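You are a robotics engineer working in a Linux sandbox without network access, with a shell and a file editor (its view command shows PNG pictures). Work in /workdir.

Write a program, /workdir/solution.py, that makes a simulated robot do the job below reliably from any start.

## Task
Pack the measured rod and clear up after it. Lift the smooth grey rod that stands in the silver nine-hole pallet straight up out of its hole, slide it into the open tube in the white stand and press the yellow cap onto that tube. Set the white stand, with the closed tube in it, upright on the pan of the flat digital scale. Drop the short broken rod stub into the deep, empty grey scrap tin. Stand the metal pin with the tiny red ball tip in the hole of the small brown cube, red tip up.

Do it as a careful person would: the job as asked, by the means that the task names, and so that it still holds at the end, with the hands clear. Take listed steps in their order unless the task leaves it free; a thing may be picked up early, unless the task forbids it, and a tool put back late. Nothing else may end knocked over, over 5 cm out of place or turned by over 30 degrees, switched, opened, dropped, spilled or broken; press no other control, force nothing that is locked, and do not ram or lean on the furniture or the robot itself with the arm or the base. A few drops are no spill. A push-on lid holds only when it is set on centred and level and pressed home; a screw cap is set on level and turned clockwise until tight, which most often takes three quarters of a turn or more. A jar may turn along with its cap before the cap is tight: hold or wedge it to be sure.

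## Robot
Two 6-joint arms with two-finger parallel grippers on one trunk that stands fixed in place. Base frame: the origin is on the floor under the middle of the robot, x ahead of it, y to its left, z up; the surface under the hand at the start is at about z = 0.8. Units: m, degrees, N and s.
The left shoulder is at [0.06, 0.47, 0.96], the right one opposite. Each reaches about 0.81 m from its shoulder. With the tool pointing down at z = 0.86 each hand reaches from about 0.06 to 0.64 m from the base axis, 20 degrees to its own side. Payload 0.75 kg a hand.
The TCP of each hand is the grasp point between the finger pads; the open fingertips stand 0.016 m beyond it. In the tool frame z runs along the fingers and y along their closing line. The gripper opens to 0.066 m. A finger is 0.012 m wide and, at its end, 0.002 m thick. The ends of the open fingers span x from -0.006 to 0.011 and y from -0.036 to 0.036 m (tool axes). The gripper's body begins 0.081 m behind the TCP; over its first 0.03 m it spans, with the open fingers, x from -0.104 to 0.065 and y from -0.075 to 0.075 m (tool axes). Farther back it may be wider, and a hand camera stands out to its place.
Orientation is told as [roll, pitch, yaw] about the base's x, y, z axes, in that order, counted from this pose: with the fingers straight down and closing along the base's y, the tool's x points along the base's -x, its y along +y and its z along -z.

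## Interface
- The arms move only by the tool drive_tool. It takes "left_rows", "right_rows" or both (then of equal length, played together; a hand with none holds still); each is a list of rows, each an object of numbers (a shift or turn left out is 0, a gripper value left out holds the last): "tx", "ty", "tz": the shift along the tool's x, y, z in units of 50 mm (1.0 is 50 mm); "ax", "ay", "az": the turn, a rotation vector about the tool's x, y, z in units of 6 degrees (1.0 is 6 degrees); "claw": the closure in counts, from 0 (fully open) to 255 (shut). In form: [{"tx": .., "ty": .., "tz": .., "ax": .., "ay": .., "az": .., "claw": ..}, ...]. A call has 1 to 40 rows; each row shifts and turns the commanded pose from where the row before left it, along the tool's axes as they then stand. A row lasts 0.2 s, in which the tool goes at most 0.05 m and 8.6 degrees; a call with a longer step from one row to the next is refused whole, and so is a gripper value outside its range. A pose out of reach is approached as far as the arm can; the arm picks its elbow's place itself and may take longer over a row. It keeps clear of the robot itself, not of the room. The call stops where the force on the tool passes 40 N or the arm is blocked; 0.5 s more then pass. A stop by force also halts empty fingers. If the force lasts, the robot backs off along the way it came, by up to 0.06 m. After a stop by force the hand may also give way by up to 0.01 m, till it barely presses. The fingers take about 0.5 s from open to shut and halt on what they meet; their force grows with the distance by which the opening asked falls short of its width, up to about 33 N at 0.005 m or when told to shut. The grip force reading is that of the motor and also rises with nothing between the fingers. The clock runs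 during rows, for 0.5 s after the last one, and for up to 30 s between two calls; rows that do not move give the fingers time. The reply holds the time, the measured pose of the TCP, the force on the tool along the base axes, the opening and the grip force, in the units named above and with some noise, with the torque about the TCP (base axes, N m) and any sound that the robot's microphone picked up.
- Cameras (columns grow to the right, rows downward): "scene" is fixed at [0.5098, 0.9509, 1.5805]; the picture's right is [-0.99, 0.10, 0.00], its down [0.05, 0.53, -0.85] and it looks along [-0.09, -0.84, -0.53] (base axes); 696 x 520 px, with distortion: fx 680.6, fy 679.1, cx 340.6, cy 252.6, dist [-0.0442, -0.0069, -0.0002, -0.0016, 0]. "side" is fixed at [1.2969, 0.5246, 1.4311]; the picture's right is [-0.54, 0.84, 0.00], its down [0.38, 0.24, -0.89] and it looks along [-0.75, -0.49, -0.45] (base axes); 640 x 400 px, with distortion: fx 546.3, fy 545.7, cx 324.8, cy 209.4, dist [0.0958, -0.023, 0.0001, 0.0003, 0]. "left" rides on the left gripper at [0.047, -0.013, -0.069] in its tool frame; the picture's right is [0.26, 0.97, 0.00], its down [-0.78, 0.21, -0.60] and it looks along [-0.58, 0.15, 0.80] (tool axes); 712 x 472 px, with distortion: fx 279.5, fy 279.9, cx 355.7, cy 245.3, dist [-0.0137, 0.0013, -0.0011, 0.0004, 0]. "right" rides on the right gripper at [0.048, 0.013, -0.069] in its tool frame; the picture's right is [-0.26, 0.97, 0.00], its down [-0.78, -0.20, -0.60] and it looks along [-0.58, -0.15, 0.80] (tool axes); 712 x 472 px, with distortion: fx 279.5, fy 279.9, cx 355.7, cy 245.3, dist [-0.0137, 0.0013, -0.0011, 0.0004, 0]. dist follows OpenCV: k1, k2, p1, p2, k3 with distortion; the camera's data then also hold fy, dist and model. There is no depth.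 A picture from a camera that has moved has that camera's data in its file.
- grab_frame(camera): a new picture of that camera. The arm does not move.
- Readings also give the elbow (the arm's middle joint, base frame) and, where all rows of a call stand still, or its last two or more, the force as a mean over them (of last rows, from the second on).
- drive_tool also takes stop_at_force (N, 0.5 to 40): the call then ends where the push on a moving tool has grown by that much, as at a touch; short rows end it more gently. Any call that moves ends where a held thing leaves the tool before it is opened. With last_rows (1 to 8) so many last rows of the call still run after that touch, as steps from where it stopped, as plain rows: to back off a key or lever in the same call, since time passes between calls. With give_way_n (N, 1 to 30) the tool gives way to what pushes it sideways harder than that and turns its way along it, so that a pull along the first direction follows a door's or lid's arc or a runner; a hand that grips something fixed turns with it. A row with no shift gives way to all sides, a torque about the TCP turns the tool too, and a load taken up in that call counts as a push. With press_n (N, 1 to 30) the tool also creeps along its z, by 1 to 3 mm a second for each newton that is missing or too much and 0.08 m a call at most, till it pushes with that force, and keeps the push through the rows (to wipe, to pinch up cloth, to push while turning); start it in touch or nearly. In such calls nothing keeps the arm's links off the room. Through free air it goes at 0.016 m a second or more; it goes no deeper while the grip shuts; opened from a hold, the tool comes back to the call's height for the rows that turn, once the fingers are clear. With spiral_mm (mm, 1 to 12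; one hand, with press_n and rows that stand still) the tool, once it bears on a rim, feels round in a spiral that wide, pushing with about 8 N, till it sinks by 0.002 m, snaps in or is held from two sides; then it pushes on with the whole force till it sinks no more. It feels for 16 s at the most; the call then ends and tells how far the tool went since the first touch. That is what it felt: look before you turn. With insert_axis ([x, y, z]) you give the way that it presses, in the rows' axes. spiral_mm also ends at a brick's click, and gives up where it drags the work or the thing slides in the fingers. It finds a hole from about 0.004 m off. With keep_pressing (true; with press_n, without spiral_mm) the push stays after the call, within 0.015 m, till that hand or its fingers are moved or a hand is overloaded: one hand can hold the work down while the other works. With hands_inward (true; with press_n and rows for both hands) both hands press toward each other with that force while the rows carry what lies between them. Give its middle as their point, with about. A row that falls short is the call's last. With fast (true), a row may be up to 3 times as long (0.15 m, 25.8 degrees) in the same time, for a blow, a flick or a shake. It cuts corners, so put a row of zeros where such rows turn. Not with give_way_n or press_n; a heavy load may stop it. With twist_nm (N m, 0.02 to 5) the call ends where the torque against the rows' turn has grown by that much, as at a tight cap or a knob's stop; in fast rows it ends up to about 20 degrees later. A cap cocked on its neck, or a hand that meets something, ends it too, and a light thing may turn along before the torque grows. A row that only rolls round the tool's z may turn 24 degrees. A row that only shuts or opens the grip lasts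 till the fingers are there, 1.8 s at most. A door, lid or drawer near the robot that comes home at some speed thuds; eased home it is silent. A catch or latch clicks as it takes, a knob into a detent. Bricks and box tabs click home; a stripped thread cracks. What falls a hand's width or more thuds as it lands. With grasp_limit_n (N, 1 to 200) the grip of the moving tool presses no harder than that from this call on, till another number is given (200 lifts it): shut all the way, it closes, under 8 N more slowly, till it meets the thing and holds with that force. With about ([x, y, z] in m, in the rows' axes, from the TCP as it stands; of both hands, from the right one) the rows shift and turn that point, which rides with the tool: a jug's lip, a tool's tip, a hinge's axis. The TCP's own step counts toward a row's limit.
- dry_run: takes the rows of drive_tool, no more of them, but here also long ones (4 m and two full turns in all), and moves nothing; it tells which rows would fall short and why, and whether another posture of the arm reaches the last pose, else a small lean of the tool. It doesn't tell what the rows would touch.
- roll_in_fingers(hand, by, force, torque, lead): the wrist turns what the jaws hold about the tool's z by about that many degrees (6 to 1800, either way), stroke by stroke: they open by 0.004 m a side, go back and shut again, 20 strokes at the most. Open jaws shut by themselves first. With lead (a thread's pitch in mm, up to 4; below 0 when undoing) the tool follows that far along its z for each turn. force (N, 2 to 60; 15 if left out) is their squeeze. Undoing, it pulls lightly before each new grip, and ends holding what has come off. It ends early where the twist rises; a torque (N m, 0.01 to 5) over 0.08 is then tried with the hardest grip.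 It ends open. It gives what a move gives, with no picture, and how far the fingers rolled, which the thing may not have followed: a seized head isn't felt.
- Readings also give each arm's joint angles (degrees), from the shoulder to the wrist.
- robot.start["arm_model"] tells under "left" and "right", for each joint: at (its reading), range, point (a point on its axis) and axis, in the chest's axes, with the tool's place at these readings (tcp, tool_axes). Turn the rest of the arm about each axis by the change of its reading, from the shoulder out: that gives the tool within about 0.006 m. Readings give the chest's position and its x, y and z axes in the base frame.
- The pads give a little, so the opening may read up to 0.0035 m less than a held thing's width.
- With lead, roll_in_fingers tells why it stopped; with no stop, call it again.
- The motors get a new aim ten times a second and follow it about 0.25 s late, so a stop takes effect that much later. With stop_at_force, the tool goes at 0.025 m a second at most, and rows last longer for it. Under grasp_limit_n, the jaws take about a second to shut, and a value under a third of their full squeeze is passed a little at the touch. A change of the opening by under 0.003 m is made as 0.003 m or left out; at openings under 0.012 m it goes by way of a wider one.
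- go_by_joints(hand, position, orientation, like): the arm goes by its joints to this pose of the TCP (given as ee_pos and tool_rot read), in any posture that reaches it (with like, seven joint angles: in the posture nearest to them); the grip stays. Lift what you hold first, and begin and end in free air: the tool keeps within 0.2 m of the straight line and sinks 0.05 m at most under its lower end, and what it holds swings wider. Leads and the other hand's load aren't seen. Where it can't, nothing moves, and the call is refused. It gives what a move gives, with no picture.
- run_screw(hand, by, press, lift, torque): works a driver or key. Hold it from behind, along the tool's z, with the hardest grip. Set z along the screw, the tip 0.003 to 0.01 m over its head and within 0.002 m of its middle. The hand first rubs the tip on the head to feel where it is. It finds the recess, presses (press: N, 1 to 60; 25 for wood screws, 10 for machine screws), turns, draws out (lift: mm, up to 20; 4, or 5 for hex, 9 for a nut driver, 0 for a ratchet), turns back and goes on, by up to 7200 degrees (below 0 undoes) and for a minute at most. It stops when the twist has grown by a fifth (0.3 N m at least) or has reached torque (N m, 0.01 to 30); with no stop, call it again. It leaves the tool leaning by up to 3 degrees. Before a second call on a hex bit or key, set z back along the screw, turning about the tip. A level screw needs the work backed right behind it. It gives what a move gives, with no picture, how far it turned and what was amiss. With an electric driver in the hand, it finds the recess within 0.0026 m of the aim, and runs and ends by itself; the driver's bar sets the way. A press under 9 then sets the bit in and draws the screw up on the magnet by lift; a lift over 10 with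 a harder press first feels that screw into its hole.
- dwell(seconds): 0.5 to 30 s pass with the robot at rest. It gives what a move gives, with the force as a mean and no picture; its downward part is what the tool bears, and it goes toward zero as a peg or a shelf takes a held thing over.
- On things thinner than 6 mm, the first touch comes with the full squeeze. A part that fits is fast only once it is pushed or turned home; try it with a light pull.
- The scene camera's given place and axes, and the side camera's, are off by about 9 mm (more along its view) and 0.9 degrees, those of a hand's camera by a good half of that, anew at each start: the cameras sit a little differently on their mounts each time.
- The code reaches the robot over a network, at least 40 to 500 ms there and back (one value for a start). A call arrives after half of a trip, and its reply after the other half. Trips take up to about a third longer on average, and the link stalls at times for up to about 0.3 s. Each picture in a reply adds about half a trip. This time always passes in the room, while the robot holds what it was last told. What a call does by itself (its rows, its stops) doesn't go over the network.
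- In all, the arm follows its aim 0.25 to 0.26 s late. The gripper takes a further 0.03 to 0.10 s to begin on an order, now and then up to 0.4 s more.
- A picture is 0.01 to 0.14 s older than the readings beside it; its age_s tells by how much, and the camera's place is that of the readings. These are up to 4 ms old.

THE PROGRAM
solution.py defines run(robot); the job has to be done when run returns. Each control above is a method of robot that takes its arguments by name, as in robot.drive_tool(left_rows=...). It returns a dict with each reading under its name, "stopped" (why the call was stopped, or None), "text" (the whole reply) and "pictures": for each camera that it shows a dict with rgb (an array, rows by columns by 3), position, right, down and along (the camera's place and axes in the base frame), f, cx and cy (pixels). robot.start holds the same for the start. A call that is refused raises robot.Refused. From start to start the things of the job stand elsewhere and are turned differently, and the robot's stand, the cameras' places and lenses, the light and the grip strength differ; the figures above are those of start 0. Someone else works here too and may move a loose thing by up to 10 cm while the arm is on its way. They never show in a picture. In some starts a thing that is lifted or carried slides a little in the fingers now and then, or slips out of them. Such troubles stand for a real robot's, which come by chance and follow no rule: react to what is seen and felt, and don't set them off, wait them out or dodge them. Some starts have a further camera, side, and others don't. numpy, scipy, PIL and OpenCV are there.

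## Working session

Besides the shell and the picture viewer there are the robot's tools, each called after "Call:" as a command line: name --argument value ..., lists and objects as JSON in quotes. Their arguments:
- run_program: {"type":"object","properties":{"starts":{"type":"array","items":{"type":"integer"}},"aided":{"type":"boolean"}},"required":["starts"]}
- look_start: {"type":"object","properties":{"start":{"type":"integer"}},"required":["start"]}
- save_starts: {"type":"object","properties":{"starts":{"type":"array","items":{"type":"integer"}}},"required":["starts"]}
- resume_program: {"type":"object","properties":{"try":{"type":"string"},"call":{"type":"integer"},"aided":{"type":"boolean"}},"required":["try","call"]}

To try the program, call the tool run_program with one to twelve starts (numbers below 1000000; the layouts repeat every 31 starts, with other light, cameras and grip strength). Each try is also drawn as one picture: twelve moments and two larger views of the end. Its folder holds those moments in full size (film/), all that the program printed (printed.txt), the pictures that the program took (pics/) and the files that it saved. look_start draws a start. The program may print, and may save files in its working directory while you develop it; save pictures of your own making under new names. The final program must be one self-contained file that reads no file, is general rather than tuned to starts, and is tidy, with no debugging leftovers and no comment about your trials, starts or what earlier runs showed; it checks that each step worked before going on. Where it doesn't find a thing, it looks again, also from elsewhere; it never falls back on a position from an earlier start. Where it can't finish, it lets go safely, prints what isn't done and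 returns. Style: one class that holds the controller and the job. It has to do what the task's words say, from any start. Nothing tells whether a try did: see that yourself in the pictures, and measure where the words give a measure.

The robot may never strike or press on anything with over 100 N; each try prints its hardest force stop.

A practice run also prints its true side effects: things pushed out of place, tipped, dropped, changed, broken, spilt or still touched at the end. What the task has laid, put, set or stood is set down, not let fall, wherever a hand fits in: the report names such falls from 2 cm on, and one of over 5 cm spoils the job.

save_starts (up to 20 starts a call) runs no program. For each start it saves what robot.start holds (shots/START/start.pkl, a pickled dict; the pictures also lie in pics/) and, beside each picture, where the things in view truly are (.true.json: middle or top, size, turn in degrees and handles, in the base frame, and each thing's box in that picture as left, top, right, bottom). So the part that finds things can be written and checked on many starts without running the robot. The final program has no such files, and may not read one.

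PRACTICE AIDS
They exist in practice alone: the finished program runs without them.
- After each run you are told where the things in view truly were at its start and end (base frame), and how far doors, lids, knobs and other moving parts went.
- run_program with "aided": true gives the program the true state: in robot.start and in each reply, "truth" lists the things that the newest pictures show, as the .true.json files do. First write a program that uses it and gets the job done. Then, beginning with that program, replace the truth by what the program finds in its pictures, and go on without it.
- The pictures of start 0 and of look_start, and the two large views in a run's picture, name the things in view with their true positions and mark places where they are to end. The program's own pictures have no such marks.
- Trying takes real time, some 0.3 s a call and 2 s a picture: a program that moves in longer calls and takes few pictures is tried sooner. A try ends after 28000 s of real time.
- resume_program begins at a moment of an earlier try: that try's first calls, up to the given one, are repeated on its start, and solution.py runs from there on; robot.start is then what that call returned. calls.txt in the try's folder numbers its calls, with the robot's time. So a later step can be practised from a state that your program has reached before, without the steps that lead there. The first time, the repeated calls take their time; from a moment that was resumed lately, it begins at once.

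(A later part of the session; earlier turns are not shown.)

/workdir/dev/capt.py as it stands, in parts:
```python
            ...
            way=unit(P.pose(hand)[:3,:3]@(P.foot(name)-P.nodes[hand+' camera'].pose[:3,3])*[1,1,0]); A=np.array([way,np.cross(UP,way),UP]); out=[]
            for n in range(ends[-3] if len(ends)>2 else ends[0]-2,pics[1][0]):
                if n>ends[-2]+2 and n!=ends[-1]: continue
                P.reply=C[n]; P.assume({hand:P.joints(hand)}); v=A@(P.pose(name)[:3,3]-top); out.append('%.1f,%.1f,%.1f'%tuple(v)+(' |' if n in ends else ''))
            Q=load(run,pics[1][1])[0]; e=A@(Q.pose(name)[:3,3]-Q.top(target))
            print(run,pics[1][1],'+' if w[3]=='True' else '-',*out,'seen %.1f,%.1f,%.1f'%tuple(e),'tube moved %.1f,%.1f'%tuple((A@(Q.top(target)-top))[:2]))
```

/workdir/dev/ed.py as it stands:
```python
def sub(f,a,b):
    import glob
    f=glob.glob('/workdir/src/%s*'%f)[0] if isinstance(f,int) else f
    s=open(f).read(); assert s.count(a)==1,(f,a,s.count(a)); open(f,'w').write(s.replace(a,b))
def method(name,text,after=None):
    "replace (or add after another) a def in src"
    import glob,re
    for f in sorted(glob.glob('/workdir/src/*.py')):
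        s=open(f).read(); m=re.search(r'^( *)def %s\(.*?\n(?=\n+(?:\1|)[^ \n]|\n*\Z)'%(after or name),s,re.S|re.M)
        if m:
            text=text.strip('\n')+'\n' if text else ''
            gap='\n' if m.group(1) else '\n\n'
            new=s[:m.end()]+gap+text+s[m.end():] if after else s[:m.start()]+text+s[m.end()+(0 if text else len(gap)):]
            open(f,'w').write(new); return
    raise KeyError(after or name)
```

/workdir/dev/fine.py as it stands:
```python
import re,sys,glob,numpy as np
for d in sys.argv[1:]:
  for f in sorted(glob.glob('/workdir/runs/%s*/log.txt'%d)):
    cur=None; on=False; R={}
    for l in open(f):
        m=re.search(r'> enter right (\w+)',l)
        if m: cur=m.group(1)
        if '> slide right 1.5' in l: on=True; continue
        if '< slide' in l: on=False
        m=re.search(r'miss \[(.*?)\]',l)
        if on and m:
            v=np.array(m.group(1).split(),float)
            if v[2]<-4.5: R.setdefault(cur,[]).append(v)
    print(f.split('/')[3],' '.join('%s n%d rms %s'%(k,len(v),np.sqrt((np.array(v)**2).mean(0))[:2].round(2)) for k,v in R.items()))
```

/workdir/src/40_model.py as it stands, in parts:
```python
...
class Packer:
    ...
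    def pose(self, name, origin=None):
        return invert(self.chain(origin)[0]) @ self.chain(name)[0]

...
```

View /workdir/dev/m0.png

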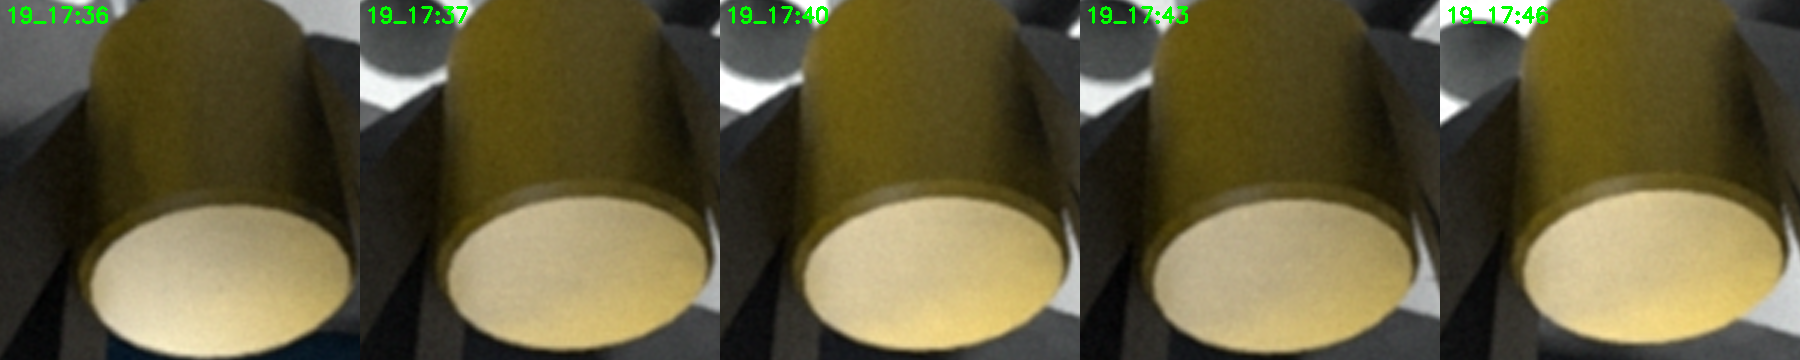

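```bash
cd /workdir/dev && ./py - <<'E'
from ed import *
f='/workdir/dev/capt.py'
sub(f,"out.append('%.1f,%.1f,%.1f'%tuple(v)+","T={x['name']:x for x in C[n].get('truth') or []}; u=A@P.pose(name)[:3,2]/DEG; out.append('%.1f,%.1f'%(v[0],v[2])+'(%.0f/%s)'%(u[0],T.get(NAMES[target],{}).get('tilt','?'))+")
sub(f,"range(ends[-3] if len(ends)>2 else ends[0]-2,pics[1][0])","range(ends[-2]-1,pics[1][0])")
sub(f,",'seen %.1f,%.1f,%.1f'%tuple(e),'tube moved %.1f,%.1f'%tuple((A@(Q.top(target)-top))[:2]))",",'side %.1f tilt %.1f'%(v[1],u[1]))")
E
./py capt.py cap 019 | sort -k3,3
```

```text
19_10 40 + 2.9,0.3(-16/2) 4.2,0.3(-16/3) | 7.3,-0.4(-1/5) 8.3,-0.7(-1/5) 6.9,-4.6(-1/4) | side 1.1 tilt 0.3
19_10 43 + 1.6,0.8(-16/1) 3.5,-1.2(-16/3) | 5.1,-4.6(-0/4) | side 0.2 tilt 0.0
19_12 37 + 1.6,-0.8(-16/2) 3.5,-0.9(-16/3) | 6.5,-0.2(-0/5) 8.6,-0.7(-1/5) 5.8,-5.6(-1/3) | side 0.3 tilt -0.2
19_12 40 + 1.6,0.8(-16/1) 4.0,0.5(-16/4) | 4.4,-4.1(0/4) 4.6,-4.3(0/4) | side 0.6 tilt 0.1
19_12 43 + 3.3,0.2(-15/3) 4.2,-0.0(-15/3) | 5.5,-4.0(-0/4) 5.5,-4.2(-0/4) | side 1.6 tilt -0.5
19_14 37 + 3.5,-0.2(-15/2) 4.1,-1.1(-15/2) | 4.9,-4.0(0/3) 5.4,-5.7(-0/4) | side 0.5 tilt -0.1
19_14 40 + 1.5,-0.4(-16/0) 3.7,0.2(-16/2) | 5.9,-3.4(0/4) 6.5,-5.4(0/4) | side 0.1 tilt -0.0
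19_14 43 + 2.9,-1.3(-16/1) 4.1,-2.4(-15/2) | 6.0,-4.1(-0/4) 5.9,-5.3(-0/4) | side -0.1 tilt -0.0
19_17 46 + 2.9,-0.5(-15/2) 4.9,-0.3(-15/3) | 5.7,-0.6(-1/4) 6.7,-0.4(-1/4) 5.2,-6.6(-1/2) | side 0.0 tilt 0.5
19_24 41 + 2.1,-0.9(-16/1) 3.7,-0.1(-16/2) | 5.9,-0.2(-0/4) 7.5,-0.1(-1/4) 6.2,-5.8(-1/3) | side -1.4 tilt 0.7
19_24 44 + 3.3,-0.1(-16/2) 3.7,-1.0(-16/3) | 6.0,-3.8(-0/4) 6.9,-4.9(-0/5) | side -1.0 tilt 0.6
19_7 46 + 4.1,2.3(-17/5) 4.5,2.3(-17/5) | 5.7,-1.0(-0/5) 7.4,-1.1(-1/6) 5.9,-4.9(-1/5) | side 0.1 tilt 0.1
19_8 40 + 2.4,0.2(-16/2) 4.0,-0.1(-16/3) | 6.8,-0.4(-1/6) 7.1,-0.6(-1/6) 5.9,-4.5(-0/5) | side 0.6 tilt -0.3
19_8 43 + 2.3,-1.3(-17/2) 3.2,-1.2(-17/2) | 4.9,-4.2(0/4) 5.5,-5.1(0/4) | side -0.1 tilt -0.3
19_10 37 - 2.2,0.7(-16/1) 3.8,-1.1(-16/2) | 6.0,-0.3(-1/4) 6.5,-0.5(-1/4) 8.0,-1.5(-1/5) | side 0.5 tilt 0.2
19_17 37 - 1.4,-0.0(-15/1) 3.9,0.2(-15/3) | 6.7,-0.5(-0/5) 7.7,-0.8(-1/5) 7.7,-1.1(-1/5) | side -0.3 tilt 0.7
19_17 40 - 3.0,-0.1(-16/2) 3.8,0.1(-16/2) | 7.3,-0.2(-0/4) 7.4,-0.3(-0/4) 8.0,-1.0(-1/5) | side 0.1 tilt 0.3
19_17 43 - 2.0,0.3(-16/1) 4.3,0.8(-16/3) | 6.6,0.1(-0/4) 7.2,-0.1(-1/4) 7.2,-1.1(-2/5) | side 0.4 tilt -0.1
19_24 38 - 1.5,-0.3(-16/1) 3.9,-0.1(-16/2) | 5.4,0.4(-0/4) 7.2,-0.1(-1/5) 8.3,-1.4(-1/5) | side 0.6 tilt -0.1
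19_7 40 - 3.5,-0.4(-16/2) 3.7,-0.4(-16/3) | 6.2,-0.5(-0/4) 6.3,-0.6(-0/4) 7.5,-2.0(-1/5) | side 0.4 tilt 0.2
19_7 43 - 3.2,-0.0(-16/2) 4.7,-0.3(-16/3) | 6.1,-0.3(-1/4) 6.5,-0.4(-1/5) 7.5,-1.6(-1/5) | side 0.4 tilt 0.0
19_8 37 - 1.3,0.3(-16/1) 3.5,0.5(-16/2) | 5.9,0.7(-0/4) 7.1,0.2(-1/5) 7.6,-0.5(-1/5) | side 1.1 tilt -0.6
```

```bash
cd /workdir/dev && ./py - <<'E'
from ed import *
f='/workdir/dev/capt.py'
sub(f,"range(ends[-2]-1,pics[1][0])","range(ends[-2]-(1 if name=='cap' else 30),pics[1][0])")
sub(f,"if n>ends[-2]+2 and n!=ends[-1]: continue","if n>ends[-2]+2*(name=='cap') and n!=ends[-1] or n<=pics[0][0]: continue")
sub(f,"; T={x","\n                if v[2]>2.5: continue\n                T={x")
sub(f,"'(%.0f/%s)'%(u[0],","'(%.*f/%s)'%(name!='cap',u[0] if name=='cap' else v[1],")
E
./py capt.py rod 019 | sort -k3,3 | cut -c1-190 | tail -12
```

```text
19_24 25 + -2.6,1.5(0.2/0) -0.8,0.8(0.3/0) -0.1,-0.8(0.2/0) 1.4,-2.2(0.4/0) 1.9,-2.7(-0.1/0) 2.6,-4.0(-0.3/1) 3.1,-5.3(-0.3/1) | 3.1,-11.3(-0.7/2) | side -0.7 tilt 0.2
19_24 31 + -0.4,1.2(-0.1/0) -0.5,0.0(-0.4/0) -1.0,-2.8(-0.2/0) -0.1,-6.8(-0.6/0) | 0.9,-12.6(-0.7/0) | side -0.7 tilt 0.1
19_7 27 + -1.4,0.2(0.8/0) -0.2,0.3(0.5/1) 1.0,0.2(0.2/1) 1.9,0.1(0.6/2) 3.7,-0.6(0.3/1) 4.7,-0.1(0.1/1) 6.8,-0.8(0.1/3) 6.9,-0.7(0.3/3) 5.3,-1.1(-0.1/3) 4.7,-1.4(-0.3/4) 4.0,-2.1(-0.4/4) -1.
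19_7 30 + -2.2,1.6(-0.3/0) -0.5,1.0(-0.5/0) 0.0,0.4(-0.6/0) 0.6,-1.5(-0.5/0) 2.1,-3.2(-0.5/0) 2.5,-3.6(0.1/0) 3.8,-4.5(-0.0/1) | 2.5,-13.4(0.6/1) | side 0.6 tilt -0.3
19_7 33 + -2.9,2.3(-0.1/0) -2.7,-0.5(0.1/0) -0.4,0.1(-0.4/2) 0.9,0.1(0.1/2) 1.8,0.3(0.3/3) 3.1,0.2(0.3/3) 4.4,0.1(0.2/3) 6.4,-1.6(0.2/1) | 2.7,-10.2(0.6/4) | side 0.6 tilt 0.4
19_8 27 + -1.4,1.9(0.6/0) -0.8,-0.4(-0.2/0) -0.6,-2.8(-0.8/0) 0.5,-5.2(-1.1/1) 2.9,-5.4(0.5/2) | 2.9,-10.7(-0.0/2) | side -0.0 tilt -0.3
19_8 30 + -1.2,1.7(0.5/0) -0.0,0.4(-0.2/0) 0.3,-0.7(0.1/0) 1.8,-1.6(-0.8/0) 1.9,-2.2(-0.6/0) 1.7,-6.3(-0.7/0) | 2.3,-10.6(-0.9/1) | side -0.9 tilt -0.6
19_10 24 - -1.3,2.5(0.2/0) -0.0,2.4(-0.0/0) 0.9,1.0(-0.4/0) 1.9,-0.0(-0.4/0) 3.8,-0.0(-0.6/0) 6.5,-0.6(-0.7/2) 6.4,-0.6(-0.7/2) 4.8,-0.5(-0.3/1) 3.3,-1.1(-0.0/1) 4.1,-1.2(-0.2/2) | 2.9,-12.0
19_12 27 - -1.9,0.1(-0.0/0) -1.8,0.1(0.0/0) -1.4,-0.0(-0.0/0) -0.4,-0.0(0.1/1) 0.4,0.2(0.0/1) | 5.7,-1.1(0.1/3) | side 0.1 tilt 0.3
19_17 27 - -2.3,1.9(-0.4/0) -1.0,1.1(-0.9/0) -0.1,-0.0(0.2/0) 1.3,-0.5(0.5/0) 1.9,-0.4(0.9/0) 3.0,-0.2(2.4/0) 4.8,-0.6(2.9/1) 6.0,-1.0(3.1/2) 5.9,-1.2(2.4/2) 5.3,-0.9(1.0/1) 5.0,-1.0(0.3/1) 
19_24 28 - -1.3,1.7(-0.5/0) -1.1,0.3(-0.6/0) 0.6,0.6(-0.2/1) 1.2,0.7(-0.1/1) 2.9,0.1(-0.2/1) 4.4,0.0(-0.1/2) 6.5,-0.1(-0.0/3) 7.5,-0.6(0.2/4) | 4.9,-1.7(0.2/4) | side 0.2 tilt -0.5
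19_8 24 - -2.6,2.2(-0.6/0) -0.1,2.0(0.5/0) 0.6,1.7(0.2/0) 1.9,1.8(0.8/0) 2.1,0.0(1.0/0) 4.3,-0.5(2.1/2) 5.0,-0.7(2.3/2) 5.2,-0.8(2.1/3) 5.0,-0.8(0.3/2) 5.2,-0.9(0.5/3) 5.3,-1.3(-0.0/3) 4.6,-
```

```bash
cd /workdir/dev && for d in ../runs/019_*; do echo ${d##*_} $(grep NOTE $d/log.txt | awk '{print $1 ":" $4 $5}'); done; W=130 ./lg 19_12 259 280 | grep -v "^[0-9]* [<>] \(relax\)" | sed 's/rot.*//' | tail -17; ./py fine.py 019 2>/dev/null | tail -8 | cut -c1-150
```

```text
start10 286:snap
start12 259:snap
start14 257:snap
start16
start17 304:snap
start24 283:snap
start7 301:snap
start8 274:snap
269 . r 1 [538.2 -199.1 59.1] lag [-3.3 1.1 -7.5] gap 59.9 Fz 5 miss [0.1 0.7 1.7] 
269 > slide right 8
270 . r 1 [538.3 -199.1 54.8] lag [-3.8 0.7 -7.9] gap 59.9 Fz 5 miss [-0.0 0.7 -15.4] 
271 . r 5 [537.5 -198.7 47.2] lag [-3.3 0.7 -8.4] gap 59.9 Fz 6 miss [0.4 -0.1 -7.8] 
272 . r 4 [537.3 -198.1 40.4] lag [-3.0 0.3 -8.0] gap 59.9 Fz 4 miss [0.2 -0.7 -1.1] 
272 < slide 1.1 
273 PIC 48 r cap 1.00!19 tube 0.88 stand 0.98 
273 > slide right 3
274 . r 1 [537.3 -198.3 38.3] lag [-3.3 0.2 -9.2] gap 59.9 Fz 6 miss [0.2 -0.6 -7.8] 
275 . r 2 [537.2 -198.1 34.8] lag [-2.9 -0.1 -8.7] gap 59.9 Fz 5 miss [0.2 -0.8 -4.3] 
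276 . r 2 [536.8 -197.8 30.3] lag [-2.2 -0.7 -7.3] gap 59.9 Fz 6 miss [0.3 -1.3 0.2] 
276 < slide -0.2 
277 . r 0 [537.2 -198.1 30.3] lag [-2.6 -0.4 -7.3] gap 39.8 Fz 6 
278 PIC 49 r stand 0.99 cap 1.00!21 tube 0.90 | stand in hand [2.6 0.1 34.7] ax [34.7 -0.3]
278 > slide right 7
279 . r 1 [536.1 -198.5 30.3] lag [3.7 3.7 18.3] gap 39.8 Fz -12 miss [1.0 -0.4 10.0] 
280 . r 4 [534.6 -199.6 31.1] lag [5.9 5.0 24.5] gap 39.8 Fz -13 miss [2.9 -0.4 9.1] 
019_start10 rod n27 rms [5.64 0.74] cap n4 rms [2.25 1.39] pin n4 rms [3.13 2.94]
019_start12 rod n30 rms [6.   1.61] cap n3 rms [1.64 0.62] pin n4 rms [1.92 3.48]
019_start14 rod n27 rms [6.32 0.97] cap n3 rms [2.45 0.7 ] pin n3 rms [0.26 4.07]
019_start16 None n1 rms [0.8 1.5] pin n3 rms [1.38 3.47]
019_start17 rod n19 rms [5.51 4.9 ] cap n2 rms [2.84 0.25] pin n5 rms [3.14 1.35]
019_start24 rod n23 rms [6.14 0.93] cap n2 rms [1.77 0.22] pin n7 rms [2.7  2.66]
019_start7 rod n31 rms [5.77 0.73] cap n9 rms [2.   0.53] pin n2 rms [0.32 3.9 ]
019_start8 rod n26 rms [4.99 3.79] cap n3 rms [2.69 0.59]
```

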